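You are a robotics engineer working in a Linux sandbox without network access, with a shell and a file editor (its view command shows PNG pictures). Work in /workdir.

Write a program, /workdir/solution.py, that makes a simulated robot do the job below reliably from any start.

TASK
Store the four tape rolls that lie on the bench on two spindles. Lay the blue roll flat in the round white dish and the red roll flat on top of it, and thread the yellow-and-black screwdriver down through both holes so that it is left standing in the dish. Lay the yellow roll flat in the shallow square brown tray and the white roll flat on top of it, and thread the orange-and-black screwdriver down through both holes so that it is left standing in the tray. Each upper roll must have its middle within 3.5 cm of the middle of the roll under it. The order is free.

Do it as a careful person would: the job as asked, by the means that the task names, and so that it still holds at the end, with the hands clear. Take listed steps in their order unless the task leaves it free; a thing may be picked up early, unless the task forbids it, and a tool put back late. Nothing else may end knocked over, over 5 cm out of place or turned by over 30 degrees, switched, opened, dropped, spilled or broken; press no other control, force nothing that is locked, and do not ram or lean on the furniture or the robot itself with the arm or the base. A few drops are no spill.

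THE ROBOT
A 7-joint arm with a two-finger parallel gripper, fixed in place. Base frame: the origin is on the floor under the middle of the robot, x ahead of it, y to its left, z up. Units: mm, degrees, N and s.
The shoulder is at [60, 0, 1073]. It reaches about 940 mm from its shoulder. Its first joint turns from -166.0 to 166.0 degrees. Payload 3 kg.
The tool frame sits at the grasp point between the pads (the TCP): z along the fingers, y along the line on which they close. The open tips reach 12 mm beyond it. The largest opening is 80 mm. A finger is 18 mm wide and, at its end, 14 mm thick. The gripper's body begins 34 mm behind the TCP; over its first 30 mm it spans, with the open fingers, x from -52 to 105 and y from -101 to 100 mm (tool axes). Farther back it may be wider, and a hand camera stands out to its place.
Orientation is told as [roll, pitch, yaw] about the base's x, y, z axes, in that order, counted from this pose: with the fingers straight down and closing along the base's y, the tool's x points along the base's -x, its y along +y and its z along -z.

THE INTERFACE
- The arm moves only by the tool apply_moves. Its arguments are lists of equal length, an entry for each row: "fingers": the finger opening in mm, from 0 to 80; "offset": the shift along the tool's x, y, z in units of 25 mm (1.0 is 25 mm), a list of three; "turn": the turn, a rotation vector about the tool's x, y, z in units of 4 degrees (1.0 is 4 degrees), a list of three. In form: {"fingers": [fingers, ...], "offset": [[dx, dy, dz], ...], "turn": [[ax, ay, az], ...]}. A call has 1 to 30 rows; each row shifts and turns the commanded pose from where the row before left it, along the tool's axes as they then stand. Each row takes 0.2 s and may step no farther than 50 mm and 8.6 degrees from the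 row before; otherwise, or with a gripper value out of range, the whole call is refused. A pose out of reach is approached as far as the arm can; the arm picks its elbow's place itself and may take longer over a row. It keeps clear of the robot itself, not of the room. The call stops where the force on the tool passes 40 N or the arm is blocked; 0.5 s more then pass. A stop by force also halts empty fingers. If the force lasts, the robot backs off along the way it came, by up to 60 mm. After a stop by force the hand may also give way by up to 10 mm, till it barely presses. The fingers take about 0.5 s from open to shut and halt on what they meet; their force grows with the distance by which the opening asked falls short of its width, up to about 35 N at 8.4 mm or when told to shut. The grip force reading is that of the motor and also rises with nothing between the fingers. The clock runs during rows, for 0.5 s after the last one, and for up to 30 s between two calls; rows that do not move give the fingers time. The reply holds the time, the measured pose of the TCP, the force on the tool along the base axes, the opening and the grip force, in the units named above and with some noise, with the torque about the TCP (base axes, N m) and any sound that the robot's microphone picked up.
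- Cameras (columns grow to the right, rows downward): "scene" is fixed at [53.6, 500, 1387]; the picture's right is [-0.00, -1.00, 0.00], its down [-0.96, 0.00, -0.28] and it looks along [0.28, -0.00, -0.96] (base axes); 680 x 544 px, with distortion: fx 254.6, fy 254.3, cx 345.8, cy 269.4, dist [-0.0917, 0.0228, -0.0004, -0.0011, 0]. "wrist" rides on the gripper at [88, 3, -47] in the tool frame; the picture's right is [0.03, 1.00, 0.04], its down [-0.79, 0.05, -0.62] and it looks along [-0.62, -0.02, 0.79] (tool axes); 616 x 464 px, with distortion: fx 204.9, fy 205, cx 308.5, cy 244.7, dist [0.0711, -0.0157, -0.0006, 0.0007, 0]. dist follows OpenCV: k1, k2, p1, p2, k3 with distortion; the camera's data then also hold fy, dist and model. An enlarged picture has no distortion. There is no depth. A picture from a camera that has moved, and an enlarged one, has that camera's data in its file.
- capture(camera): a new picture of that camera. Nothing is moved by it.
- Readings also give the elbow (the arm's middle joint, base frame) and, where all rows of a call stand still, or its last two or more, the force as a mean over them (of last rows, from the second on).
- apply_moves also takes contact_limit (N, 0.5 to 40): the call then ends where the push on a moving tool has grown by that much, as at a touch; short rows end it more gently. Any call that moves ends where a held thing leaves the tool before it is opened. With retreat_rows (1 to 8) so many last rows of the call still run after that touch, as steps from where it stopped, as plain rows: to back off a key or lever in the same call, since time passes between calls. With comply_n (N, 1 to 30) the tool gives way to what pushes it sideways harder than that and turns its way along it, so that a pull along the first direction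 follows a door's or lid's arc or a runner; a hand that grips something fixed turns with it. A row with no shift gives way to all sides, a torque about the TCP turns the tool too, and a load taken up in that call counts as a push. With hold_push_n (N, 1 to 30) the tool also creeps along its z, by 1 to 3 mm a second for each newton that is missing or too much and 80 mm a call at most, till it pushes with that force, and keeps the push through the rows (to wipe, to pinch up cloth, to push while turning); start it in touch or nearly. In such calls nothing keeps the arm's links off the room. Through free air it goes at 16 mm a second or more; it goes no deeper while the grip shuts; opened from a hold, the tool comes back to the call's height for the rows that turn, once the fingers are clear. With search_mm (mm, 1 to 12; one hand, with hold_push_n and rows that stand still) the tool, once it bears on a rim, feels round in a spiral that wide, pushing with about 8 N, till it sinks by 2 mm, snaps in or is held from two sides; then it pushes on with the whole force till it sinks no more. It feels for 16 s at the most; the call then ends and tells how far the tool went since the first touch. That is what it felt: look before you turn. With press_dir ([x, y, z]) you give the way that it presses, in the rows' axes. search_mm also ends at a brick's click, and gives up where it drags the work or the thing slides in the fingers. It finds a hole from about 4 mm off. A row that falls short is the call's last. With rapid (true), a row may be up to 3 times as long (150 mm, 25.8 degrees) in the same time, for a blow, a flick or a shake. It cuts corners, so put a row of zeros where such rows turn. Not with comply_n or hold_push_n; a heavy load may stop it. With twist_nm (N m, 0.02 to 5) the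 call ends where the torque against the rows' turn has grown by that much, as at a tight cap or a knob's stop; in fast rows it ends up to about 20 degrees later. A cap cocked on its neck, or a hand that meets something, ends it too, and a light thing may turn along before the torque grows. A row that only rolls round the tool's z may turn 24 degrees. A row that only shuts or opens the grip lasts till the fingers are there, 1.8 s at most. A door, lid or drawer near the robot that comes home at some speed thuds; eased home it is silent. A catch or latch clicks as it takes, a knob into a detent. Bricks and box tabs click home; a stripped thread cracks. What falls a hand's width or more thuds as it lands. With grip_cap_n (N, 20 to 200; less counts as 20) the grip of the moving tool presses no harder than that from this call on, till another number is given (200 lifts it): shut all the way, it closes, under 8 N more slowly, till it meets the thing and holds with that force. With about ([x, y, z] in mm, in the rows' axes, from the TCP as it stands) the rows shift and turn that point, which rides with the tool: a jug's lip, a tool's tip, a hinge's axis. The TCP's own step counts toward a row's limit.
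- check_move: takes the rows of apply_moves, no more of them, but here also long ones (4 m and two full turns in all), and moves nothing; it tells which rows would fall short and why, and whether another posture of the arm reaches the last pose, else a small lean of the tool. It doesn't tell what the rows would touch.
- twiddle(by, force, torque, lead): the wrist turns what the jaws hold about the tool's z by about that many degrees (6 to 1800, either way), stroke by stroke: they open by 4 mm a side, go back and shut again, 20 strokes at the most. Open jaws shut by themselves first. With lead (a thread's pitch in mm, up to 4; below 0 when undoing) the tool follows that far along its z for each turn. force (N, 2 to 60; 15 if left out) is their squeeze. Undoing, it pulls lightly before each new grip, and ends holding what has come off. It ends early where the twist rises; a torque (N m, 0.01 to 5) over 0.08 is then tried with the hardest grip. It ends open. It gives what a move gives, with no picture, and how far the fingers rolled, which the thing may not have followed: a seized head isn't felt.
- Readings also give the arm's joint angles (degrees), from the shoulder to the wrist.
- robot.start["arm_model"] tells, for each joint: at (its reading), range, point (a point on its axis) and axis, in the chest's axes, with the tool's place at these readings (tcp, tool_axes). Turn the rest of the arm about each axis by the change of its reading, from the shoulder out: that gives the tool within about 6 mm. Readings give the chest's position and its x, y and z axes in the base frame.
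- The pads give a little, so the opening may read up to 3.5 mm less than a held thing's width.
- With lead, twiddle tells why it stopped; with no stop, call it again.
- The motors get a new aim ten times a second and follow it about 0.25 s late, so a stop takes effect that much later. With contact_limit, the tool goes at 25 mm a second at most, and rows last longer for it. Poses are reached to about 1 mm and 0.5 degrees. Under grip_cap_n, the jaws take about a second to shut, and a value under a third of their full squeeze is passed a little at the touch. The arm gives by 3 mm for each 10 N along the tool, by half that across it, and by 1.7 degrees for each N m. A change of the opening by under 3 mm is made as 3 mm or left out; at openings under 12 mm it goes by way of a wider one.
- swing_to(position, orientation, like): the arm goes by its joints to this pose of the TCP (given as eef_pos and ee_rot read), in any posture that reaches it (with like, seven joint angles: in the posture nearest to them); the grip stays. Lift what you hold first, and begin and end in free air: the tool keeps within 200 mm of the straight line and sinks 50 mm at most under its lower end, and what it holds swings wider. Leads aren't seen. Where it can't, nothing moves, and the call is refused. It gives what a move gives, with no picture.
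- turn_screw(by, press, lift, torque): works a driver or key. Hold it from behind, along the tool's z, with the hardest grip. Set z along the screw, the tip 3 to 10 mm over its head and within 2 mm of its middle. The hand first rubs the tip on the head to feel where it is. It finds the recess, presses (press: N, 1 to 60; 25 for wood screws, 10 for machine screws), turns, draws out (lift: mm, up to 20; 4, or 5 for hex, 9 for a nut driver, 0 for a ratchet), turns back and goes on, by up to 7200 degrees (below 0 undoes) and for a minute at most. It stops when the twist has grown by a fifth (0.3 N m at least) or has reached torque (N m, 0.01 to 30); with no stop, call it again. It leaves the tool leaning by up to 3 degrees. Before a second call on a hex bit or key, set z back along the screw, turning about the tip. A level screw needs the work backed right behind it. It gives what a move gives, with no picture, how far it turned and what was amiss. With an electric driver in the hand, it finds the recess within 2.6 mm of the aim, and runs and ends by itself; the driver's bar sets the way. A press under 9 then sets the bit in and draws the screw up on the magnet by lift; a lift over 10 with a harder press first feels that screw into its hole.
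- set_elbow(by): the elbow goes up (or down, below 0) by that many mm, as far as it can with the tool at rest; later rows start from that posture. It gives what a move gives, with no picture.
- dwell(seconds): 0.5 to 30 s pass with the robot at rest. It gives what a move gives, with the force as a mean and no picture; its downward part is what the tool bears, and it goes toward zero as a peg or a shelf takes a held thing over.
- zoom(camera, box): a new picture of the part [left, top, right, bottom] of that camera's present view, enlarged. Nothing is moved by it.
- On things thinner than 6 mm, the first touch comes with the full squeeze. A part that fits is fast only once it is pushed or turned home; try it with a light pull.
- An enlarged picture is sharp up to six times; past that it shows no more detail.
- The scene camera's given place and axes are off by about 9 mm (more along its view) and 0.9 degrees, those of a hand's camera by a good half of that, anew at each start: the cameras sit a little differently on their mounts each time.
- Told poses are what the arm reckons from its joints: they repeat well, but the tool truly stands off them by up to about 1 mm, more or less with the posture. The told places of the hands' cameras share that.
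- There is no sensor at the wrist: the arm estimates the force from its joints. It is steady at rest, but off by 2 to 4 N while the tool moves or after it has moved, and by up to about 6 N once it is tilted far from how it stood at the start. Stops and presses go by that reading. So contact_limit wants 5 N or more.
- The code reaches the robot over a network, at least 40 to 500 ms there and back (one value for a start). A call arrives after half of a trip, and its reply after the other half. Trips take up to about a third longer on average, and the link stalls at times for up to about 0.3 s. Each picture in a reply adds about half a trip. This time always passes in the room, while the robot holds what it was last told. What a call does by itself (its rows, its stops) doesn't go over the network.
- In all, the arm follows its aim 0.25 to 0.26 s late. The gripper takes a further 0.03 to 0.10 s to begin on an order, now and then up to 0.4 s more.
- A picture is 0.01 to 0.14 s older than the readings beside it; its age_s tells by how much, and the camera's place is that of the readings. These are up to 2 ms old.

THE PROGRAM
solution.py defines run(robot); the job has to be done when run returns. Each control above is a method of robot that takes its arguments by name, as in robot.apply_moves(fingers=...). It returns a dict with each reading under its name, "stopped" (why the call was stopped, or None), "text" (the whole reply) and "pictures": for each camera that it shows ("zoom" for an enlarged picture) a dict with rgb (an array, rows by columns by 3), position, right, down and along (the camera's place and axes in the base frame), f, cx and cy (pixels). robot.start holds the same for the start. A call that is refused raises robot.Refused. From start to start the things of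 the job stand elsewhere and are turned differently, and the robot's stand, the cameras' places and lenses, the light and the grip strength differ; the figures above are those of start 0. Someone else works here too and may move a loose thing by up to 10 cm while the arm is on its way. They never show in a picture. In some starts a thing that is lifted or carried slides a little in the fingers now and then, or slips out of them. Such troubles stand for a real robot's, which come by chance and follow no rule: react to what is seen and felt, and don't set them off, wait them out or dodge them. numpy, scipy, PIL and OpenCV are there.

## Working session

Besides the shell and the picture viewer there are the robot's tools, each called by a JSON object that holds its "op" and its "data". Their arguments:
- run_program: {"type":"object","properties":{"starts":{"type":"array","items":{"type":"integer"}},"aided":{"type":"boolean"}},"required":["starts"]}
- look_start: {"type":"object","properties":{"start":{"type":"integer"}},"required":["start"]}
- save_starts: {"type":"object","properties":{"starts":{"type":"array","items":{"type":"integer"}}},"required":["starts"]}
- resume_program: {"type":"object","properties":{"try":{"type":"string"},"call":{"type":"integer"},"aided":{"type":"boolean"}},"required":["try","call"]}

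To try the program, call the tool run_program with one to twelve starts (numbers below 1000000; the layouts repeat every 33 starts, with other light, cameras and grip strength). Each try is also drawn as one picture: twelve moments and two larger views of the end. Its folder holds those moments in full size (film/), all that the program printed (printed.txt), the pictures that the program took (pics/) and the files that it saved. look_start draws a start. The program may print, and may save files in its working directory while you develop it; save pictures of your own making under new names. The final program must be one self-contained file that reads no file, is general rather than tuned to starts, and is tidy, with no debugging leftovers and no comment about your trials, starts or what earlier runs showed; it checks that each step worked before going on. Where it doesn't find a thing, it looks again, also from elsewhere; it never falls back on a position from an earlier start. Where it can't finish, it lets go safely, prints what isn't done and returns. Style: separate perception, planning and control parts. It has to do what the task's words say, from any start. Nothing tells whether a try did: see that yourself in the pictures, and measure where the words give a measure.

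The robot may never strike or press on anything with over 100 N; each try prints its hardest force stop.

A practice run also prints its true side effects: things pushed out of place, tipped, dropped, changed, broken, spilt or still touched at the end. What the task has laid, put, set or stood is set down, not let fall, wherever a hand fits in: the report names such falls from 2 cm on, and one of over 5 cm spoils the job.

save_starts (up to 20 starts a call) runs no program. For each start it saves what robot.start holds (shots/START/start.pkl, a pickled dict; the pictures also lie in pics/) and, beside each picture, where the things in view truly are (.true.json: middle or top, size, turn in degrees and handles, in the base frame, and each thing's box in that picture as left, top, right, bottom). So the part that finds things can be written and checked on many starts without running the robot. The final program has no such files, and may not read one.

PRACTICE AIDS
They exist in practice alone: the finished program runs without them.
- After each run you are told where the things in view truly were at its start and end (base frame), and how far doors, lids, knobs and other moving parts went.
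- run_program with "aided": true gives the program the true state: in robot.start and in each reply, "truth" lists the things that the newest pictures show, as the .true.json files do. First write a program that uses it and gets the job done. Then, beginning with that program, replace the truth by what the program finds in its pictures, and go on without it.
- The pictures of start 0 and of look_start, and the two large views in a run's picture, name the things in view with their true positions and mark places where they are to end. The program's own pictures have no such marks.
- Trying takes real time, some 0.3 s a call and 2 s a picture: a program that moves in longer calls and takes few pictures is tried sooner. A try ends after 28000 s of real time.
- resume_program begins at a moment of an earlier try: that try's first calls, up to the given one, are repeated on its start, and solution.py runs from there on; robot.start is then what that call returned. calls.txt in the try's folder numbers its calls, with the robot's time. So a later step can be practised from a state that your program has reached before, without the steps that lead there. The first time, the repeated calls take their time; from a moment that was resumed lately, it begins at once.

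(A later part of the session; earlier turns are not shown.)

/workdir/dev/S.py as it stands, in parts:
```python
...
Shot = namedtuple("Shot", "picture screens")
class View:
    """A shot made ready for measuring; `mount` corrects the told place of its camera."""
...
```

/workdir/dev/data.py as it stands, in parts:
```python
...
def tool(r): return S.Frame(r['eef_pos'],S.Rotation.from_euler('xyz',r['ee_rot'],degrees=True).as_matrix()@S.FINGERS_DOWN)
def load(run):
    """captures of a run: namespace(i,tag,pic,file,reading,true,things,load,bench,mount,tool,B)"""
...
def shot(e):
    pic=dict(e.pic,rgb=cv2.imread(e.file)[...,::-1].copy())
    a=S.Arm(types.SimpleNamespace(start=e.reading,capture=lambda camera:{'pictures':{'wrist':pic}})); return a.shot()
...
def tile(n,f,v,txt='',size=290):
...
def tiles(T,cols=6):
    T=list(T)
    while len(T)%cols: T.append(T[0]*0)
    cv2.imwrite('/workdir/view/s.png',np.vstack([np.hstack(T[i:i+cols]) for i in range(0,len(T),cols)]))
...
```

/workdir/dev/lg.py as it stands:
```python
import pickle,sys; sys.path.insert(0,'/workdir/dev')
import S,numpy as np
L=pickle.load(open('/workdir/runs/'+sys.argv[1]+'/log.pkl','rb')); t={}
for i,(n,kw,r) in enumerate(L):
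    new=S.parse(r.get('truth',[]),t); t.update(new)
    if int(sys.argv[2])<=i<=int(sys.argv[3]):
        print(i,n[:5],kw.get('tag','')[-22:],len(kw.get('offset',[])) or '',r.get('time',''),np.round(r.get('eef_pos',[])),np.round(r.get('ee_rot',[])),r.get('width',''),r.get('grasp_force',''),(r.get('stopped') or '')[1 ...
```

{"op": "run_program", "data": {"starts": [12,13,14,15,16,17,18,19,20,21], "aided": true}}

```text
start 12: the program ran to its end; ended at 290 s after 154 calls; force stops 0; side effects: none; picture: runs/016_start12/film.png
truly, at the start (base frame, mm): parcel tape roll middle [615.0, 208.0, 850.0], turned -155.0 degrees; trinket dish middle [644.0, 392.0, 838.0], turned -144.0 degrees; parcel tape roll middle [811.0, 39.0, 850.0], turned 82.0 degrees; flat screwdriver middle [293.0, 722.0, 841.0], turned -142.0 degrees; trinket dish top [644.0, 392.0, 834.0], turned -144.0 degrees; parcel tape roll middle [359.0, 601.0, 850.0], turned 159.0 degrees; brown tray top [506.0, 498.0, 829.0], turned 11.0 degrees; parcel tape roll middle [758.0, 289.0, 850.0], turned -125.0 degrees; cross screwdriver middle [213.0, 814.0, 841.0], turned 39.0 degrees
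truly, at the end (base frame, mm): parcel tape roll middle [644.0, 393.0, 874.0], turned -106.0 degrees; trinket dish middle [644.0, 392.0, 838.0], turned -143.0 degrees; parcel tape roll middle [645.0, 393.0, 922.0], turned 33.0 degrees; flat screwdriver middle [663.0, 396.0, 940.0], turned -169.0 degrees; parcel tape roll middle [505.0, 498.0, 854.0], turned 173.0 degrees; parcel tape roll middle [506.0, 498.0, 902.0], turned -132.0 degrees; cross screwdriver middle [526.0, 474.0, 931.0], turned 132.0 degrees; tray middle [506.0, 498.0, 841.0], turned 11.0 degrees
truly, parts that move: order carton left flap turns from 0 (shut) to 170 (open) degrees: 145.6 at the start, 145.6 to 145.6 on the way, 145.6 at the end; order carton front flap turns from 0 (shut) to 170 (open) degrees: 112.7 at the start, 112.7 to 112.7 on the way, 112.7 at the end; barcode scanner power switch turns from -10 (shut) to 10 (open) degrees: -10 at the start, -10 to -10 on the way, -10 at the end; postal scale tare button slides from 0 (shut) to 3 (open) mm: -0 at the start, -0 to -0 on the way, -0 at the end; postal scale power switch turns from -10 (shut) to 10 (open) degrees: -10 at the start, -10 to -10 on the way, -10 at the end
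Both spindles are complete.

start 13: the program ran to its end; ended at 298 s after 154 calls; force stops 0; side effects: none; picture: runs/016_start13/film.png
truly, at the start (base frame, mm): parcel tape roll middle [638.0, 261.0, 848.0], turned 9.0 degrees; trinket dish middle [566.0, 407.0, 836.0], turned -142.0 degrees; parcel tape roll middle [808.0, 115.0, 848.0], turned -93.0 degrees; flat screwdriver middle [203.0, 684.0, 839.0], turned -151.0 degrees; trinket dish top [566.0, 407.0, 832.0], turned -142.0 degrees; parcel tape roll middle [261.0, 574.0, 848.0], turned -117.0 degrees; brown tray top [429.0, 511.0, 827.0], turned -125.0 degrees; parcel tape roll middle [752.0, 385.0, 848.0], turned -63.0 degrees; cross screwdriver middle [63.0, 817.0, 839.0], turned 129.0 degrees
truly, at the end (base frame, mm): parcel tape roll middle [565.0, 407.0, 872.0], turned 9.0 degrees; trinket dish middle [566.0, 407.0, 836.0], turned -142.0 degrees; parcel tape roll middle [564.0, 407.0, 920.0], turned -113.0 degrees; flat screwdriver middle [583.0, 400.0, 938.0], turned 162.0 degrees; parcel tape roll middle [428.0, 511.0, 852.0], turned -48.0 degrees; parcel tape roll middle [430.0, 510.0, 900.0], turned -92.0 degrees; cross screwdriver middle [456.0, 494.0, 928.0], turned 150.0 degrees; tray middle [429.0, 511.0, 839.0], turned -125.0 degrees
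truly, parts that move: order carton front flap turns from 0 (shut) to 170 (open) degrees: 128.5 at the start, 128.5 to 128.5 on the way, 128.5 at the end; postal scale tare button slides from 0 (shut) to 3 (open) mm: -0 at the start, -0 to -0 on the way, -0 at the end; postal scale power switch turns from -10 (shut) to 10 (open) degrees: -10 at the start, -10 to -10 on the way, -10 at the end; order carton right flap turns from 0 (shut) to 170 (open) degrees: 147.3 at the start, 147.3 to 147.3 on the way, 147.3 at the end; order carton left flap turns from 0 (shut) to 170 (open) degrees: 134.5 at the start, 134.5 to 134.5 on the way, 134.5 at the end; barcode scanner power switch turns from -10 (shut) to 10 (open) degrees: -10 at the start, -10 to -10 on the way, -10 at the end
Both spindles are complete.

start 14: the program ran to its end; ended at 330 s after 168 calls; force stops 0; side effects: none; picture: runs/016_start14/film.png
truly, at the start (base frame, mm): parcel tape roll middle [598.0, 282.0, 846.0], turned -135.0 degrees; trinket dish middle [559.0, 454.0, 834.0], turned 35.0 degrees; parcel tape roll middle [712.0, 210.0, 846.0], turned -45.0 degrees; flat screwdriver middle [179.0, 689.0, 837.0], turned -125.0 degrees; trinket dish top [559.0, 454.0, 830.0], turned 35.0 degrees; parcel tape roll middle [228.0, 588.0, 846.0], turned 139.0 degrees; brown tray top [402.0, 542.0, 825.0], turned -118.0 degrees; parcel tape roll middle [739.0, 399.0, 846.0], turned 79.0 degrees; cross screwdriver middle [14.0, 789.0, 837.0], turned -121.0 degrees; tray middle [402.0, 542.0, 837.0], turned -118.0 degrees; order carton front flap middle [698.0, 525.0, 979.0], turned to 129.8 degrees (shut 0.0, open 170.0); earphones box middle [540.0, 669.0, 839.0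], turned -70.0 degrees
truly, at the end (base frame, mm): parcel tape roll middle [558.0, 453.0, 870.0], turned -80.0 degrees; trinket dish middle [559.0, 454.0, 834.0], turned 35.0 degrees; parcel tape roll middle [558.0, 454.0, 918.0], turned 10.0 degrees; flat screwdriver middle [577.0, 459.0, 936.0], turned -163.0 degrees; parcel tape roll middle [402.0, 542.0, 850.0], turned 61.0 degrees; brown tray top [402.0, 542.0, 825.0], turned -118.0 degrees; parcel tape roll middle [403.0, 541.0, 898.0], turned 75.0 degrees; cross screwdriver middle [433.0, 541.0, 927.0], turned -179.0 degrees; order carton front flap middle [698.0, 525.0, 979.0], turned to 129.8 degrees (shut 0.0, open 170.0)
truly, parts that move: order carton front flap turns from 0 (shut) to 170 (open) degrees: 129.8 at the start, 129.8 to 129.8 on the way, 129.8 at the end; order carton left flap turns from 0 (shut) to 170 (open) degrees: 160.1 at the start, 160.1 to 160.1 on the way, 160.1 at the end; order carton right flap turns from 0 (shut) to 170 (open) degrees: 138.5 at the start, 138.5 to 138.5 on the way, 138.5 at the end; barcode scanner power switch turns from -10 (shut) to 10 (open) degrees: -10 at the start, -10 to -10 on the way, -10 at the end; postal scale tare button slides from 0 (shut) to 3 (open) mm: -0 at the start, -0 to -0 on the way, -0 at the end; postal scale power switch turns from -10 (shut) to 10 (open) degrees: -10 at the start, -10 to -10 on the way, -10 at the end; order carton back flap turns from 0 (shut) to 170 (open) degrees: 123.6 at the start, 123.6 to 123.6 on the way, 123.6 at the end; label printer print button slides from 0 (shut) to 3 (open) mm: -0 at the start, -0 to -0 on the way, -0 at the end
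Both spindles are complete.

start 15: the program ran to its end; ended at 769 s after 350 calls; force stops 0; side effects: none; picture: runs/016_start15/film.png
truly, at the start (base frame, mm): parcel tape roll middle [548.0, 248.0, 837.0], turned 113.0 degrees; trinket dish middle [643.0, 364.0, 825.0], turned -6.0 degrees; parcel tape roll middle [675.0, 106.0, 837.0], turned 43.0 degrees; flat screwdriver middle [264.0, 667.0, 829.0], turned -139.0 degrees; trinket dish top [643.0, 364.0, 821.0], turned -6.0 degrees; parcel tape roll middle [344.0, 574.0, 837.0], turned -54.0 degrees; brown tray top [475.0, 488.0, 817.0], turned -151.0 degrees; parcel tape roll middle [772.0, 289.0, 837.0], turned 97.0 degrees; cross screwdriver middle [176.0, 766.0, 829.0], turned -158.0 degrees
truly, at the end (base frame, mm): parcel tape roll middle [652.0, 363.0, 861.0], turned 72.0 degrees; trinket dish middle [650.0, 360.0, 825.0], turned -17.0 degrees; parcel tape roll middle [643.0, 351.0, 913.0], turned 77.0 degrees; flat screwdriver middle [667.0, 408.0, 891.0], turned -96.0 degrees; parcel tape roll middle [474.0, 489.0, 841.0], turned -25.0 degrees; brown tray top [475.0, 488.0, 817.0], turned -151.0 degrees; parcel tape roll middle [461.0, 498.0, 889.0], turned 94.0 degrees; cross screwdriver middle [485.0, 478.0, 920.0], turned 137.0 degrees; order carton front flap middle [818.0, 377.0, 966.0], turned to 139.0 degrees (shut 0.0, open 170.0); tray middle [475.0, 488.0, 828.0], turned -151.0 degrees
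truly, parts that move: order carton front flap turns from 0 (shut) to 170 (open) degrees: 139 at the start, 139 to 139 on the way, 139 at the end; order carton left flap turns from 0 (shut) to 170 (open) degrees: 115.5 at the start, 115.5 to 115.5 on the way, 115.5 at the end; barcode scanner power switch turns from -10 (shut) to 10 (open) degrees: -10 at the start, -10 to -10 on the way, -10 at the end; postal scale tare button slides from 0 (shut) to 3 (open) mm: -0 at the start, -0 to -0 on the way, -0 at the end; postal scale power switch turns from -10 (shut) to 10 (open) degrees: -10 at the start, -10 to -10 on the way, -10 at the end; order carton right flap turns from 0 (shut) to 170 (open) degrees: 143.3 at the start, 143.3 to 143.3 on the way, 143.3 at the end; order carton back flap turns from 0 (shut) to 170 (open) degrees: 134.3 at the start, 134.3 to 134.3 on the way, 134.3 at the end
Setback: the yellow roll has slipped out of the fingers.
Setback: there is no clear way to reach the yellow screwdriver.
Setback: the blue roll is no longer in its place.
Setback: the yellow screwdriver is nowhere to be seen.
Setback: the yellow screwdriver is nowhere to be seen.
Setback: the yellow screwdriver is nowhere to be seen.
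Setback: the yellow screwdriver is nowhere to be seen.
Setback: the yellow screwdriver is nowhere to be seen.
Setback: the yellow screwdriver is nowhere to be seen.
Not in place: yellow screwdriver.

start 16: the program ran to its end; ended at 297 s after 155 calls; force stops 0; side effects: none; picture: runs/016_start16/film.png
truly, at the start (base frame, mm): parcel tape roll middle [582.0, 299.0, 843.0], turned -122.0 degrees; trinket dish middle [541.0, 474.0, 831.0], turned 48.0 degrees; parcel tape roll middle [756.0, 187.0, 843.0], turned -117.0 degrees; flat screwdriver middle [165.0, 692.0, 834.0], turned -126.0 degrees; trinket dish top [541.0, 474.0, 827.0], turned 48.0 degrees; parcel tape roll middle [214.0, 571.0, 843.0], turned -36.0 degrees; brown tray top [384.0, 538.0, 822.0], turned -128.0 degrees; parcel tape roll middle [693.0, 375.0, 843.0], turned -168.0 degrees; cross screwdriver middle [16.0, 746.0, 834.0], turned -174.0 degrees; tray middle [384.0, 538.0, 834.0], turned -128.0 degrees
truly, at the end (base frame, mm): parcel tape roll middle [540.0, 474.0, 867.0], turned -82.0 degrees; trinket dish middle [541.0, 474.0, 831.0], turned 48.0 degrees; parcel tape roll middle [540.0, 475.0, 915.0], turned -56.0 degrees; flat screwdriver middle [553.0, 461.0, 933.0], turned 149.0 degrees; trinket dish top [541.0, 474.0, 827.0], turned 48.0 degrees; parcel tape roll middle [383.0, 538.0, 847.0], turned -123.0 degrees; brown tray top [384.0, 539.0, 822.0], turned -128.0 degrees; parcel tape roll middle [384.0, 540.0, 895.0], turned 157.0 degrees; cross screwdriver middle [413.0, 528.0, 922.0], turned 156.0 degrees; order carton front flap middle [718.0, 512.0, 982.0], turned to 114.8 degrees (shut 0.0, open 170.0)
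truly, parts that move: order carton left flap turns from 0 (shut) to 170 (open) degrees: 160 at the start, 160 to 160 on the way, 160 at the end; order carton front flap turns from 0 (shut) to 170 (open) degrees: 114.8 at the start, 114.8 to 114.8 on the way, 114.8 at the end; barcode scanner power switch turns from -10 (shut) to 10 (open) degrees: -10 at the start, -10 to -10 on the way, -10 at the end; postal scale tare button slides from 0 (shut) to 3 (open) mm: -0 at the start, -0 to -0 on the way, -0 at the end; postal scale power switch turns from -10 (shut) to 10 (open) degrees: -10 at the start, -10 to -10 on the way, -10 at the end; order carton back flap turns from 0 (shut) to 170 (open) degrees: 163.6 at the start, 163.6 to 163.6 on the way, 163.6 at the end; order carton right flap turns from 0 (shut) to 170 (open) degrees: 161.7 at the start, 161.7 to 161.7 on the way, 161.7 at the end
Both spindles are complete.

start 17: the program ran to its end; ended at 385 s after 176 calls; force stops 0; side effects: none; picture: runs/016_start17/film.png
truly, at the start (base frame, mm): parcel tape roll middle [609.0, 315.0, 852.0], turned 37.0 degrees; trinket dish middle [579.0, 501.0, 840.0], turned -124.0 degrees; parcel tape roll middle [781.0, 233.0, 852.0], turned 1.0 degrees; flat screwdriver middle [188.0, 757.0, 843.0], turned -137.0 degrees; trinket dish top [579.0, 501.0, 836.0], turned -124.0 degrees; parcel tape roll middle [206.0, 662.0, 852.0], turned -43.0 degrees; brown tray top [385.0, 556.0, 831.0], turned 50.0 degrees; parcel tape roll middle [738.0, 450.0, 852.0], turned -130.0 degrees; cross screwdriver middle [89.0, 864.0, 843.0], turned -173.0 degrees; tray middle [385.0, 556.0, 843.0], turned 50.0 degrees; earphones box middle [480.0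, 675.0, 845.0], turned -54.0 degrees
truly, at the end (base frame, mm): parcel tape roll middle [578.0, 502.0, 876.0], turned 73.0 degrees; trinket dish middle [579.0, 501.0, 840.0], turned -124.0 degrees; parcel tape roll middle [578.0, 502.0, 924.0], turned 40.0 degrees; flat screwdriver middle [595.0, 495.0, 942.0], turned 162.0 degrees; parcel tape roll middle [384.0, 556.0, 856.0], turned -34.0 degrees; brown tray top [385.0, 556.0, 831.0], turned 50.0 degrees; parcel tape roll middle [385.0, 556.0, 904.0], turned -17.0 degrees; cross screwdriver middle [416.0, 548.0, 931.0], turned 159.0 degrees; tray middle [385.0, 556.0, 843.0], turned 50.0 degrees
truly, parts that move: order carton left flap turns from 0 (shut) to 170 (open) degrees: 112.9 at the start, 112.9 to 112.9 on the way, 112.9 at the end; order carton front flap turns from 0 (shut) to 170 (open) degrees: 130.4 at the start, 130.4 to 130.4 on the way, 130.4 at the end; order carton back flap turns from 0 (shut) to 170 (open) degrees: 137.9 at the start, 137.9 to 137.9 on the way, 137.9 at the end; postal scale tare button slides from 0 (shut) to 3 (open) mm: -0 at the start, -0 to -0 on the way, -0 at the end; postal scale power switch turns from -10 (shut) to 10 (open) degrees: -10 at the start, -10 to -10 on the way, -10 at the end; barcode scanner power switch turns from -10 (shut) to 10 (open) degrees: -10 at the start, -10 to -10 on the way, -10 at the end
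Both spindles are complete.

start 18: the program ran to its end; ended at 404 s after 175 calls; force stops 0; side effects: tape x19 doesn't lie flat; picture: runs/016_start18/film.png
truly, at the start (base frame, mm): parcel tape roll middle [617.0, 154.0, 841.0], turned 129.0 degrees; trinket dish middle [681.0, 337.0, 829.0], turned 56.0 degrees; parcel tape roll middle [723.0, 36.0, 841.0], turned 125.0 degrees; flat screwdriver middle [306.0, 642.0, 833.0], turned -129.0 degrees; trinket dish top [681.0, 337.0, 825.0], turned 56.0 degrees; parcel tape roll middle [360.0, 532.0, 841.0], turned -39.0 degrees; brown tray top [535.0, 442.0, 820.0], turned -28.0 degrees; parcel tape roll middle [819.0, 227.0, 841.0], turned -144.0 degrees; cross screwdriver middle [221.0, 761.0, 832.0], turned 164.0 degrees; tray middle [535.0, 442.0, 832.0], turned -28.0 degrees; earphones box middle [657.0, 537.0, 835.0], turned -34.0 degrees
truly, at the end (base frame, mm): parcel tape roll middle [686.0, 330.0, 865.0], turned 33.0 degrees; trinket dish middle [681.0, 337.0, 829.0], turned 56.0 degrees; parcel tape roll middle [683.0, 329.0, 913.0], turned -92.0 degrees; flat screwdriver middle [674.0, 310.0, 930.0], turned 95.0 degrees; parcel tape roll middle [542.0, 441.0, 845.0], turned -16.0 degrees; brown tray top [535.0, 442.0, 820.0], turned -28.0 degrees; parcel tape roll middle [647.0, 441.0, 864.0], turned -161.0 degrees; cross screwdriver middle [468.0, 575.0, 825.0], turned 154.0 degrees; tray middle [535.0, 442.0, 832.0], turned -28.0 degrees
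truly, parts that move: order carton left flap turns from 0 (shut) to 170 (open) degrees: 140.8 at the start, 140.8 to 140.8 on the way, 140.8 at the end; order carton front flap turns from 0 (shut) to 170 (open) degrees: 154.6 at the start, 154.6 to 154.6 on the way, 154.6 at the end; postal scale tare button slides from 0 (shut) to 3 (open) mm: -0 at the start, -0 to -0 on the way, -0 at the end; barcode scanner power switch turns from -10 (shut) to 10 (open) degrees: -10 at the start, -10 to -10 on the way, -10 at the end; order carton back flap turns from 0 (shut) to 170 (open) degrees: 142.8 at the start, 142.8 to 142.8 on the way, 142.8 at the end; order carton right flap turns from 0 (shut) to 170 (open) degrees: 138.1 at the start, 138.1 to 138.1 on the way, 138.1 at the end; postal scale power switch turns from -10 (shut) to 10 (open) degrees: -10 at the start, -10 to -10 on the way, -10 at the end
Setback: the orange screwdriver has found no floor to stand on.
Setback: the orange screwdriver has missed the holes.
Setback: there is no clear way to set the orange screwdriver down.
Setback: the orange screwdriver has missed the holes.
Setback: there is no clear way to set the orange screwdriver down.
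Setback: the white roll is no longer in its place.
Setback: there is no clear way to set the orange screwdriver down.
Setback: there is no clear way to set the orange screwdriver down.
Setback: there is no clear way to set the orange screwdriver down.
Setback: there is no clear way to set the orange screwdriver down.
Setback: there is no clear way to set the orange screwdriver down.
Setback: there is no clear way to set the orange screwdriver down.
Setback: there is no clear way to set the orange screwdriver down.
Not in place: white roll, orange screwdriver.

start 19: the program ran to its end; ended at 356 s after 166 calls; force stops 0; side effects: none; picture: runs/016_start19/film.png
truly, at the start (base frame, mm): parcel tape roll middle [664.0, 207.0, 841.0], turned 8.0 degrees; trinket dish middle [596.0, 384.0, 829.0], turned 6.0 degrees; parcel tape roll middle [720.0, 52.0, 841.0], turned -23.0 degrees; flat screwdriver middle [299.0, 694.0, 832.0], turned -136.0 degrees; trinket dish top [596.0, 384.0, 825.0], turned 6.0 degrees; parcel tape roll middle [375.0, 601.0, 841.0], turned 121.0 degrees; brown tray top [475.0, 490.0, 820.0], turned -134.0 degrees; parcel tape roll middle [819.0, 313.0, 841.0], turned 149.0 degrees; cross screwdriver middle [235.0, 858.0, 832.0], turned 133.0 degrees
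truly, at the end (base frame, mm): parcel tape roll middle [596.0, 385.0, 865.0], turned 153.0 degrees; trinket dish middle [596.0, 384.0, 829.0], turned 6.0 degrees; parcel tape roll middle [596.0, 385.0, 913.0], turned 49.0 degrees; flat screwdriver middle [613.0, 378.0, 931.0], turned 158.0 degrees; parcel tape roll middle [476.0, 491.0, 845.0], turned 65.0 degrees; brown tray top [475.0, 490.0, 820.0], turned -134.0 degrees; parcel tape roll middle [477.0, 490.0, 893.0], turned 157.0 degrees; cross screwdriver middle [500.0, 470.0, 922.0], turned 142.0 degrees; tray middle [475.0, 490.0, 832.0], turned -134.0 degrees
truly, parts that move: order carton front flap turns from 0 (shut) to 170 (open) degrees: 126.4 at the start, 126.4 to 126.7 on the way, 126.7 at the end; order carton right flap turns from 0 (shut) to 170 (open) degrees: 162.5 at the start, 162.5 to 170 on the way, 170 at the end; barcode scanner power switch turns from -10 (shut) to 10 (open) degrees: -10 at the start, -10 to -10 on the way, -10 at the end; postal scale tare button slides from 0 (shut) to 3 (open) mm: -0 at the start, -0 to -0 on the way, -0 at the end; postal scale power switch turns from -10 (shut) to 10 (open) degrees: -10 at the start, -10 to -10 on the way, -10 at the end
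Both spindles are complete.

start 20: the program ran to its end; ended at 721 s after 320 calls; force stops 0; side effects: none; picture: runs/016_start20/film.png
truly, at the start (base frame, mm): parcel tape roll middle [648.0, 168.0, 842.0], turned 32.0 degrees; trinket dish middle [615.0, 374.0, 830.0], turned -79.0 degrees; parcel tape roll middle [793.0, 52.0, 842.0], turned -130.0 degrees; flat screwdriver middle [222.0, 625.0, 833.0], turned -132.0 degrees; trinket dish top [615.0, 374.0, 826.0], turned -79.0 degrees; parcel tape roll middle [299.0, 558.0, 842.0], turned -141.0 degrees; brown tray top [468.0, 478.0, 821.0], turned -142.0 degrees; parcel tape roll middle [757.0, 254.0, 842.0], turned -85.0 degrees; cross screwdriver middle [187.0, 806.0, 833.0], turned 148.0 degrees; tray middle [468.0, 478.0, 833.0], turned -142.0 degrees
truly, at the end (base frame, mm): parcel tape roll middle [616.0, 374.0, 866.0], turned 37.0 degrees; trinket dish middle [615.0, 374.0, 830.0], turned -79.0 degrees; parcel tape roll middle [629.0, 358.0, 914.0], turned 119.0 degrees; flat screwdriver middle [606.0, 397.0, 953.0], turned 139.0 degrees; parcel tape roll middle [467.0, 477.0, 846.0], turned -149.0 degrees; parcel tape roll middle [472.0, 476.0, 894.0], turned -89.0 degrees; cross screwdriver middle [500.0, 466.0, 923.0], turned 159.0 degrees; tray middle [468.0, 478.0, 833.0], turned -142.0 degrees
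truly, parts that move: order carton front flap turns from 0 (shut) to 170 (open) degrees: 127.9 at the start, 127.9 to 127.9 on the way, 127.9 at the end; barcode scanner power switch turns from -10 (shut) to 10 (open) degrees: -10 at the start, -10 to -10 on the way, -10 at the end; order carton right flap turns from 0 (shut) to 170 (open) degrees: 142.8 at the start, 142.8 to 142.8 on the way, 142.8 at the end; postal scale tare button slides from 0 (shut) to 3 (open) mm: -0 at the start, -0 to -0 on the way, -0 at the end; postal scale power switch turns from -10 (shut) to 10 (open) degrees: -10 at the start, -10 to -10 on the way, -10 at the end; order carton left flap turns from 0 (shut) to 170 (open) degrees: 130.1 at the start, 130.1 to 130.1 on the way, 130.1 at the end; label printer print button slides from 0 (shut) to 3 (open) mm: -0 at the start, -0 to -0 on the way, -0 at the end
Setback: the yellow roll has slipped out of the fingers.
Setback: the yellow screwdriver is nowhere to be seen.
Setback: the yellow screwdriver is nowhere to be seen.
Setback: the yellow screwdriver is nowhere to be seen.
Setback: the yellow screwdriver is nowhere to be seen.
Setback: the yellow screwdriver is nowhere to be seen.
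Setback: the yellow screwdriver is nowhere to be seen.
Setback: the yellow screwdriver is nowhere to be seen.
Not in place: yellow screwdriver.

start 21: the program ran to its end; ended at 339 s after 165 calls; force stops 0; side effects: none; picture: runs/016_start21/film.png
truly, at the start (base frame, mm): parcel tape roll middle [615.0, 148.0, 844.0], turned 29.0 degrees; trinket dish middle [628.0, 348.0, 832.0], turned 46.0 degrees; parcel tape roll middle [755.0, 31.0, 844.0], turned 43.0 degrees; flat screwdriver middle [289.0, 633.0, 835.0], turned -157.0 degrees; trinket dish top [628.0, 348.0, 828.0], turned 46.0 degrees; parcel tape roll middle [304.0, 536.0, 844.0], turned -49.0 degrees; brown tray top [487.0, 457.0, 823.0], turned -160.0 degrees; parcel tape roll middle [835.0, 286.0, 844.0], turned 59.0 degrees; cross screwdriver middle [181.0, 752.0, 835.0], turned 139.0 degrees; tray middle [487.0, 457.0, 835.0], turned -160.0 degrees; postal scale tare button middle [454.0, 704.0, 849.0], slid to -0.0 (shut 0.0, open 3.0); bike lamp box middle [556.0, 634.0, 842.0], turned -45.0 degrees; postal scale power switch middle [330.0, 812.0, 851.0], turned to -10.0 degrees (shut -10.0, open 10.0)
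truly, at the end (base frame, mm): parcel tape roll middle [627.0, 349.0, 868.0], turned 83.0 degrees; trinket dish middle [628.0, 348.0, 832.0], turned 46.0 degrees; parcel tape roll middle [628.0, 348.0, 916.0], turned -174.0 degrees; flat screwdriver middle [647.0, 350.0, 934.0], turned -175.0 degrees; parcel tape roll middle [487.0, 458.0, 848.0], turned 27.0 degrees; parcel tape roll middle [488.0, 458.0, 896.0], turned 59.0 degrees; cross screwdriver middle [511.0, 438.0, 925.0], turned 140.0 degrees; tray middle [487.0, 457.0, 835.0], turned -160.0 degrees
truly, parts that move: postal scale tare button slides from 0 (shut) to 3 (open) mm: -0 at the start, -0 to -0 on the way, -0 at the end; postal scale power switch turns from -10 (shut) to 10 (open) degrees: -10 at the start, -10 to -10 on the way, -10 at the end; order carton left flap turns from 0 (shut) to 170 (open) degrees: 140.7 at the start, 140.7 to 140.7 on the way, 140.7 at the end; order carton front flap turns from 0 (shut) to 170 (open) degrees: 167.7 at the start, 167.7 to 167.7 on the way, 167.7 at the end; order carton back flap turns from 0 (shut) to 170 (open) degrees: 123 at the start, 123 to 123 on the way, 123 at the end; barcode scanner power switch turns from -10 (shut) to 10 (open) degrees: -10 at the start, -10 to -10 on the way, -10 at the end
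Setback: the red roll has slipped out of the fingers.
Both spindles are complete.
```

```bash
cd /workdir; python3 dev/slides.py 016; python3 dev/sm.py 016_start15 016_start18 016_start19 016_start20
```

```text
016_start12 blue(35N) yellow(35N) red(35N) white(35N) sy(35N) so(35N)
016_start13 blue(37N) yellow(37N) red(36N) white(37N) sy(37N) so(37N)
016_start14 blue(26N) yellow(26N) [68 slide [ 0.  0. 21.] t4.3 dz81 tilt0] red(26N) white(26N) sy(26N) so(26N) so(26N)
016_start15 blue(21N) [53 slide [0. 0. 7.] t4.3 dz81 tilt1] [54 slide [0. 0. 6.] t8.3 dz124 tilt1] yellow(21N) [73 OUT t3.7 d[ 2.  2. 71.]] yellow(21N) red(21N) white(21N) sy(21N) red(21N) blue(21N) red(21N) so(21N)
016_start16 blue(37N) yellow(37N) red(37N) white(37N) sy(37N) so(37N)
016_start17 blue(39N) yellow(39N) [73 slide [-2. -0. 24.] t4.4 dz82 tilt1] red(39N) white(39N) sy(39N) so(39N) so(38N)
016_start18 blue(35N) yellow(35N) red(36N) white(34N) sy(34N) so(35N)
016_start19 blue(27N) yellow(26N) red(26N) white(26N) sy(26N) so(26N) so(26N)
016_start20 blue(20N) yellow(20N) [68 OUT t2.6 d[ 0.  0. 45.]] yellow(20N) red(19N) white(20N) sy(20N) so(20N) [162 slide [ 1.  0. 13.] t4.9 dz96 tilt4]
016_start21 blue(33N) yellow(32N) red(33N) [84 OUT t6.5 d[-51.  90. 116.]] red(33N) white(33N) sy(33N) so(33N)
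016_start15 calls 349 marks 25 dB 1.3 off [4, 15, 1, 16] tilt 129 80
     73 stopped _pick_up/feel/_call stopped in row 16: the held thing left the tool; the commanded pose is now the 
     74 SLIP the yellow roll has slipped out of the fingers
     150 SETBACK there is no clear way to reach the yellow screwdriver [ 598.  336. 1076.    5.   -0.  -15.]
     164 SETBACK the blue roll is no longer in its place [624. 326. 968. -89.  -3.  24.]
     203 stopped _lay/_set_down/feel/_call stopped in row 4: the force on the tool changed by as much as was asked;
     228 SETBACK the yellow screwdriver is nowhere to be seen [ 482. -279. 1214.  -34.    0.   -3.]
     246 SETBACK the yellow screwdriver is nowhere to be seen [ 480. -280. 1215.  -34.    0.   -3.]
     264 SETBACK the yellow screwdriver is nowhere to be seen [ 480. -281. 1212.  -34.   -0.   -3.]
     282 SETBACK the yellow screwdriver is nowhere to be seen [ 483. -278. 1213.  -34.    0.   -3.]
     298 SETBACK the yellow screwdriver is nowhere to be seen [-180.  446. 1238.  118.   -0.   -3.]
     316 SETBACK the yellow screwdriver is nowhere to be seen [ 479. -281. 1215.  -34.   -0.   -3.]
     NONE 148:sy 210:sy 212:sy 214:sy 216:sy 218:sy 220:sy 222:sy 224:sy 226:sy 228:sy 230:sy 232:sy 234:sy
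016_start18 calls 175 marks 26 dB 0.3 off [9, 3, 7, 105] tilt 86 173
     142 SETBACK the orange screwdriver has found no floor to stand on [ 534.  437. 1110.  143.    9.   64.]
     153 SETBACK the orange screwdriver has missed the holes [ 565.  432. 1112.  143.    9.   64.]
     154 SETBACK there is no clear way to set the orange screwdriver down [ 557.  426. 1161.  143.    9.   64.]
     164 SETBACK the orange screwdriver has missed the holes [ 575.  430. 1111.  133.    9.   64.]
     165 SETBACK there is no clear way to set the orange screwdriver down [ 567.  424. 1162.  133.    9.   64.]
     168 SETBACK the white roll is no longer in its place [ 471.  551. 1104.  133.    0.   50.]
     169 SETBACK there is no clear way to set the orange screwdriver down [ 465.  542. 1153.  133.    0.   50.]
     169 SETBACK there is no clear way to set the orange screwdriver down [ 465.  542. 1153.  133.    0.   50.]
     169 SETBACK there is no clear way to set the orange screwdriver down [ 465.  542. 1153.  133.    0.   50.]
     169 SETBACK there is no clear way to set the orange screwdriver down [ 465.  542. 1153.  133.    0.   50.]
     169 SETBACK there is no clear way to set the orange screwdriver down [ 465.  542. 1153.  133.    0.   50.]
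     169 SETBACK there is no clear way to set the orange screwdriver down [ 465.  542. 1153.  133.    0.   50.]
016_start19 calls 166 marks 26 dB 0.5 off [1, 0, 1, 1] tilt 76 74
     135 stopped _pick_up/_fetch/feel/_call stopped in row 6: the force on the tool changed by as much as was asked
     ERR 164:sy=5 165:sy=6
     COST 89:grip white roll=1011, 89:travel=361, 97:travel=509, 127:grip orange sd=inf
016_start20 calls 320 marks 26 dB 0.1 off [1, 21, 1, 5] tilt 4 75
     68 stopped _pick_up/feel/_call stopped in row 11: the held thing left the tool; the commanded pose is now the 
     69 SLIP the yellow roll has slipped out of the fingers
     205 SETBACK the yellow screwdriver is nowhere to be seen [-126.  470. 1214.  112.    0.   -3.]
     223 SETBACK the yellow screwdriver is nowhere to be seen [-129.  468. 1210.  112.    0.   -2.]
     241 SETBACK the yellow screwdriver is nowhere to be seen [-127.  471. 1212.  112.    0.   -3.]
     259 SETBACK the yellow screwdriver is nowhere to be seen [-126.  469. 1212.  112.    0.   -3.]
     277 SETBACK the yellow screwdriver is nowhere to be seen [-131.  465. 1213.  112.   -0.   -3.]
     295 SETBACK the yellow screwdriver is nowhere to be seen [-131.  468. 1211.  112.    0.   -3.]
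     313 SETBACK the yellow screwdriver is nowhere to be seen [-128.  468. 1213.  112.    0.   -3.]
     NONE 142:red 144:red 146:red 149:sy 151:sy 153:sy 180:red 182:red 184:red 187:sy 189:sy 191:sy 193:sy 195:sy
     ERR 104:red=320 155:sy=44
```

View /workdir/runs/016_start20/film.png

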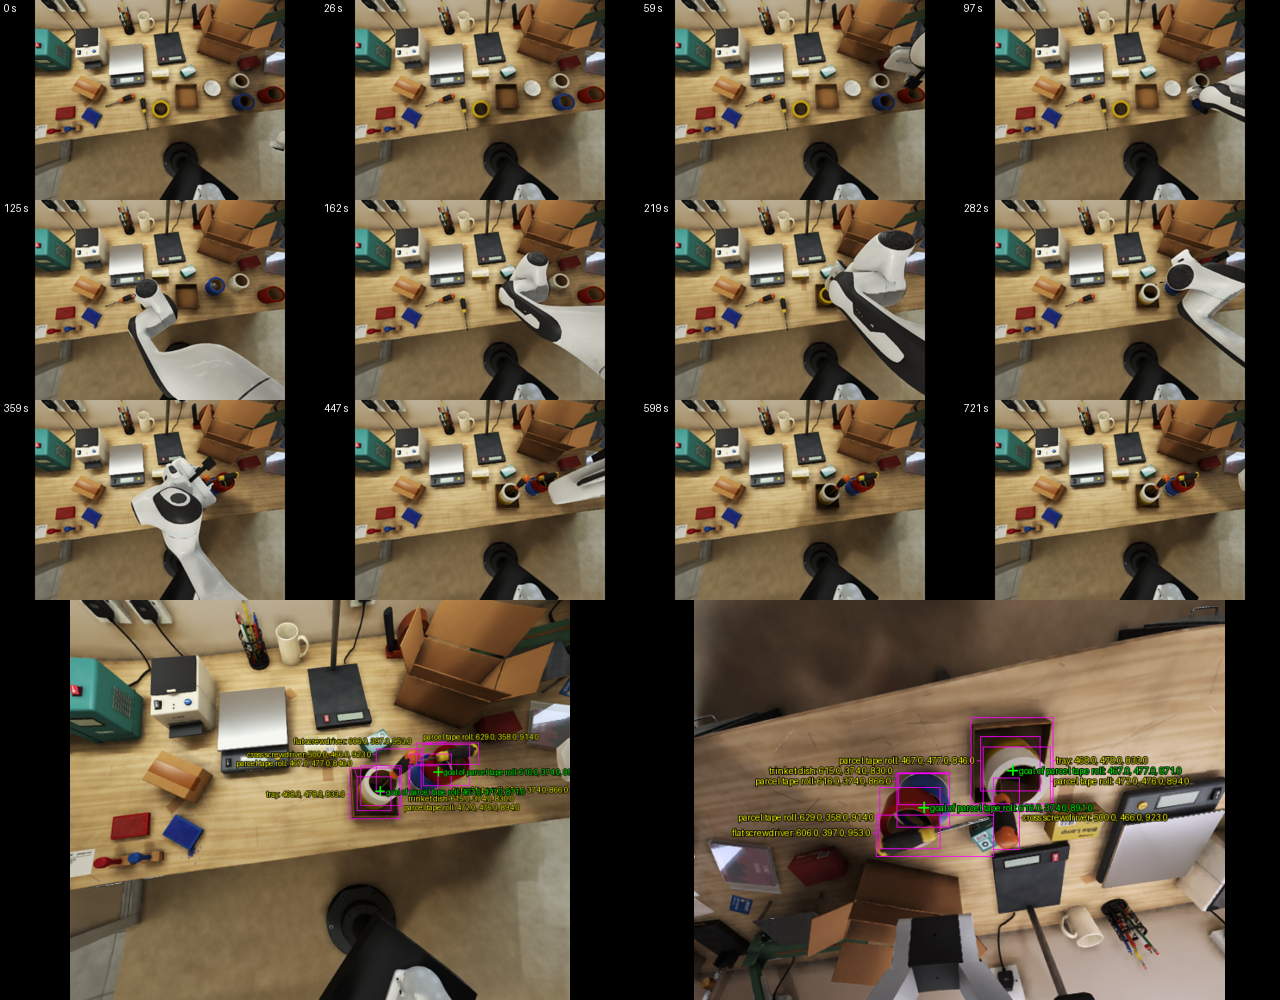

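```bash
cd /workdir && for r in 15 18 20; do grep -E " held .*screw| down \[" runs/016_start$r/dev.txt | sed 's/screwdriver//' | cut -c1-170 | head -6; done; python3 dev/lg.py 016_start20 126 141 sy; python3 dev/lg.py 016_start18 131 142 so;  python3 dev/lg.py 016_start15 132 147 sy
```

```text
131  held yellow  0.70 0.84 [36.7 -0.4  2.7] [37.4 -0.4  0.8] err [ 1.1 -0.6  1.9] tip [ 3.2 -3.  -0.6] | was err [ 1.2 -0.4  1. ] tip [-0.5  0.3  2.5]
133  held yellow  0.43 0.68 [36.7 -0.4  2.7] [37.3 -0.   1.2] err [-1.1  0.3  2.1] tip [-3.   1.2  2.2] | was err [0.7 0.1 1.4] tip [-0.3  0.8  1.4]
135  held yellow  0.45 1.00 [36.7 -0.4  2.7] [35.2 -2.4 -4.1] err [ 7.  -5.3  3.7] tip [ 55.6 -51.9  14.1] | was err [1.4 0.3 2.6] tip [-3.2 -0.4  2.6]
138 down [0.3 0.4 2.7 0.3 0.2 0.2]
329  held orange  0.71 0.72 [37.3 -1.   3.2] [38.8 -0.1  1.4] err [ 0.9 -0.9  1.9] tip [ 2.2 -0.7  0.7] | was err [ 0.4 -0.   0.6] tip [-3.5  0.4  4.3]
330  held orange  0.70 0.72 [37.3 -1.   3.2] [38.8  0.1  1.7] err [1.2 0.  1.8] tip [ 2.5 -2.7  0.2] | was err [0.5 1.1 0.7] tip [-3.7 -1.4  4.1]
115  held yellow  0.54 0.47 [37.1 -0.8  1.5] [38.1 -0.3  1.1] err [ 1.6 -0.5  2.7] tip [ 1.  -1.1  2.9] | was err [1.5 0.1 1.6] tip [ 1.2 -0.2  1.7]
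117  held yellow  0.62 0.47 [37.1 -0.8  1.5] [37.8 -0.5  1. ] err [179.2 -98.   72.1] tip [ 280.  -136.1   31. ] | was err [180.2 -97.6  71.4] tip [ 282.6 -134.4   30.4]
119  held yellow  0.64 0.47 [37.1 -0.8  1.5] [38.2 -0.1  1.4] err [179.1 -97.1 -49.1] tip [ 280.4 -133.9  -90.2] | was err [179.9 -96.6 -50.2] tip [ 283.7 -133.8  -91.2]
121 down [ 0.1  0.5  2.   0.3 -0.1  0.2]
136  held orange  0.48 1.00 [37.  -0.1  1.4] [36.1  2.1 -3.7] err [ 8.8 -2.5 -2.4] tip [ 70.8 -18.7 -31.9] | was err [ 0.2 -0.   1.5] tip [-0.8  0.6  2.4]
138  held orange  0.51 1.00 [36.1  2.1 -3.7] [35.8  2.7 -3.2] err [ 9.9 -2.  -1.3] tip [ 81.7 -16.3 -20.6] | was err [ 8.9 -2.6 -0.9] tip [ 75.1 -22.9 -20.4]
129  held yellow  0.63 0.46 [37.1 -0.2  2.1] [38.9 -0.1  1.9] err [ 0.7 -0.2  2.6] tip [-3.6 -0.8  5.9] | was err [0.4 0.2 0.5] tip [-0.7 -0.7  1.2]
131  held yellow  0.51 1.00 [37.1 -0.2  2.1] [36.5 -2.7 -4.6] err [208.6 -80.6  75. ] tip [ 360.  -167.6   47.9] | was err [201.6 -73.8  72.2] tip [ 295.  -107.4   31.9]
134  held yellow  0.42 1.00 [36.5 -2.7 -4.6] [36.6 -2.1 -4.7] err [201.5 -71.5 -50. ] tip [ 294.4 -106.1  -89.4] | was err [201.4 -70.9 -50. ] tip [ 293.2 -105.1  -89.3]
136 down [ 0.7 -0.3 -5.9 -0.2 -0.3  0.1]
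164  held orange  0.24 0.79 [37.3  0.2  1. ] [43.5 -0.5  0.1] err [0.1 0.3 8.4] tip [17.4 -5.  -4. ] | was err [-7.8  2.8  6.5] tip [-11.3   6.8  10.3]
166  held orange  0.52 0.62 [37.3  0.2  1. ] [38.7 -0.5 10. ] err [-1.   0.4  0.9] tip [-6.   2.5  1.2] | was err [-9.6  3.3  0.2] tip [-14.3   8.3   0.5]
126 apply k_up/_seize/grip/_call 3 244.7 [270. 678. 835.] [   0.    2. -132.] 32.9 19.8  (222, 625, 833, -132, 0) 
127 apply _pick_up/feel/_call 20 249.4 [266. 675. 930.] [   0.    2. -131.] 32.9 20.3  (219, 622, 928, -131, 0) 
128 apply _thread/_call 19 254.7 [ 424.  441. 1068.] [  0.  50. 160.] 32.9 20.3  (381, 457, 1014, 160, 48) 
129 captu _thread   [] []    (381, 457, 1014, 160, 48) 
130 apply _thread/_call 16 260.5 [ 626.  367. 1140.] [ -6.  86. 153.] 32.9 20.6  - 
131 captu _thread   [] []    - 
132 apply _thread/feel/_call 30 267.9 [ 618.  377. 1084.] [-20.  60. 138.] 32.9 20.4  - 
133 apply _thread/feel/_call 13 271.2 [ 618.  378. 1019.] [-20.  60. 138.] 32.9 20.0  - 
134 captu _thread   [] []    - 
135 apply _thread/feel/_call 19 276.3 [ 620.  377. 1000.] [-20.  60. 137.] 32.6 19.6 row 19: the force on the tool chan - 
136 dwell _thread/feel/_call  277.4 [ 620.  377. 1000.] [-20.  60. 137.] 32.6 20.3  - 
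137 apply _thread/_call 6 279.4 [642. 370. 998.] [-15.  52. 141.] 32.6 19.9  - 
138 apply ead/_let_go/grip/_call 3 280.9 [642. 370. 998.] [-15.  52. 141.] 43.7 0.0  - 
139 apply _thread/grip/_call 3 282.3 [642. 370. 998.] [-15.  52. 141.] 61.8 0.0  - 
140 apply _thread/_call 9 284.8 [ 603.  383. 1098.] [-15.  52. 142.] 61.8 0.0  (606, 397, 953, 139, 4) 
141 apply _thread/_inspect/_call 22 290.0 [ 618.  317. 1134.] [ -0. -15.  59.] 0.0 15.2  - 
131 captu _pick_up/_seize   [] []    (221, 761, 832, 164, 0) 
132 apply k_up/_seize/feel/_call 10 289.6 [284. 743. 833.] [ -0.   2. 164.] 44.8 0.0  (221, 761, 832, 164, 0) 
133 apply k_up/_seize/grip/_call 3 291.2 [284. 742. 833.] [  0.   2. 164.] 32.5 35.1  (221, 761, 832, 164, 0) 
134 apply _pick_up/feel/_call 21 296.2 [277. 743. 930.] [  0.   2. 165.] 32.5 35.3  (214, 760, 929, 165, 0) 
135 apply _thread/_call 11 300.1 [ 378.  572. 1048.] [ -0.  50. 140.] 32.5 34.6  (345, 599, 999, 140, 48) 
136 captu _thread   [] []    (345, 599, 998, 140, 48) 
137 apply _thread/_call 13 305.8 [ 534.  436. 1112.] [ 20.  62. 160.] 32.5 35.0  (504, 446, 1054, 159, 62) 
138 captu _thread   [] []    (504, 447, 1054, 159, 62) 
139 apply _thread/feel/_call 23 312.2 [ 544.  432. 1004.] [ 20.  63. 160.] 32.5 35.2  (514, 442, 946, 159, 62) 
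140 captu _thread   [] []    (514, 442, 946, 159, 62) 
141 apply _thread/feel/_call 20 317.7 [541. 433. 980.] [ 19.  62. 159.] 32.5 35.2  (511, 444, 922, 158, 61) 
142 apply _thread/_call 9 320.3 [ 534.  437. 1110.] [ 19.  63. 160.] 32.5 35.3  (505, 448, 1053, 159, 62) 
132 apply _thread/_call 13 255.2 [ 644.  352. 1134.] [-57.  86. 102.] 31.7 21.1  (642, 357, 1062, 120, 85) 
133 captu _thread   [] []    (642, 357, 1063, 120, 85) 
134 apply _thread/feel/_call 26 261.7 [ 644.  352. 1014.] [-53.  86. 107.] 31.7 20.6  (642, 357, 941, 124, 85) 
135 captu _thread   [] []    (642, 357, 941, 124, 85) 
136 apply _thread/feel/_call 30 268.9 [ 638.  359. 1010.] [-26.  63. 133.] 31.7 20.5  (614, 384, 946, 135, 61) 
137 apply _thread/feel/_call 13 270.9 [ 639.  359. 1005.] [-25.  63. 134.] 31.7 21.5 row 6: the force on the tool chang (615, 383, 941, 136, 62) 
138 dwell _thread/feel/_call  272.1 [ 639.  359. 1005.] [-25.  63. 134.] 31.7 21.1  (615, 383, 941, 136, 62) 
139 apply _thread/_call 7 274.1 [ 647.  337. 1003.] [-31.  56. 129.] 31.7 21.2  (621, 369, 944, 131, 56) 
140 apply ead/_let_go/grip/_call 3 275.6 [ 647.  337. 1003.] [-31.  56. 129.] 42.9 0.4  (605, 384, 941, 133, 59) 
141 apply _thread/grip/_call 3 277.1 [ 647.  337. 1003.] [-31.  56. 129.] 61.8 0.1  (605, 384, 940, 134, 60) 
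142 apply _thread/_call 9 279.6 [ 609.  350. 1095.] [-30.  56. 130.] 61.8 0.1  (552, 449, 883, -64, 111) 
143 apply _thread/_inspect/_call 30 286.3 [ 600.  327. 1138.] [  0. -15.  10.] 0.0 16.0  (552, 449, 883, -64, 111) 
144 captu _thread/_inspect   [] []    (552, 449, 883, -64, 111) 
145 captu _thread/_inspect   [] []    (552, 449, 883, -64, 111) 
146 apply _pick_up/_seize/_call 30 294.7 [ 607.  411. 1054.] [-27.  72.  84.] 44.8 0.0  (552, 449, 883, -64, 111) 
147 apply _pick_up/_seize/_call 1 295.5 [ 618.  420. 1026.] [-28.  72.  83.] 44.8 0.0  (552, 449, 883, -64, 111) 
```

```bash
cd /workdir && cat dev/t_held.py; cat > /tmp/a.py <<'E'
import sys; sys.path.insert(0,'/workdir/dev')
from data import *
T=[]
for run,I in(('016_start15',(135,)),('016_start18',(115,136)),('016_start20',(131,164,166))):
    for e in load('runs/'+run):
        if e.i in I:
            n=e.load.name; sh=shot(e); v=S.View(S.Shot(sh.picture,sh.screens[:1]),e.final_mount); T.append(tile(n,e.tool@e.load.frame,v,run+' %d'%e.i,size=400))
tiles(T,3)
E
python3 /tmp/a.py
```

```text
import sys,re; sys.path.insert(0,'dev')
from data import *
T=[]
for run in sorted(r for a in sys.argv[2:] for r in glob.glob('runs/'+a+'*')):
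    o=run[5:]
    for e in load(run):
        if not e.load or (e.load.name in S.DRIVERS)!=(sys.argv[1]=='d'): continue
        n,held=e.load; sh=shot(e); v=S.View(sh._replace(screens=sh.screens[:1]),e.final_mount)
        c=[S.rate(n,S.fit(n,e.tool@S.Frame([0,0,dz],S.turn([0,a,0]))@held,v,S.BETWEEN_PADS,e.tool),v,True) for a in(0,-7,7,-14,14) for dz in(0,6,-6)]
        def d(s): m=e.tool.inverse()@s.frame@held.inverse(); return '%.2f p%.0f x%.0f z%.0f'%(s.score,S.Rotation.from_matrix(m.axes).as_rotvec(degrees=True)[1],m.origin[0],m.origin[2])
        b=max(c,key=lambda s:s.score); tl=e.true[KEY[n]]['tilt']
        o+=' | %s%s %s'%(KEY[n][:2],'(%d)'%tl if tl>1 and n in S.ROLLS else '',d(c[0]))+(' > '+d(b) if S.displacement(n,b.frame,c[0].frame)>2.5 else '')
    print(o)
```

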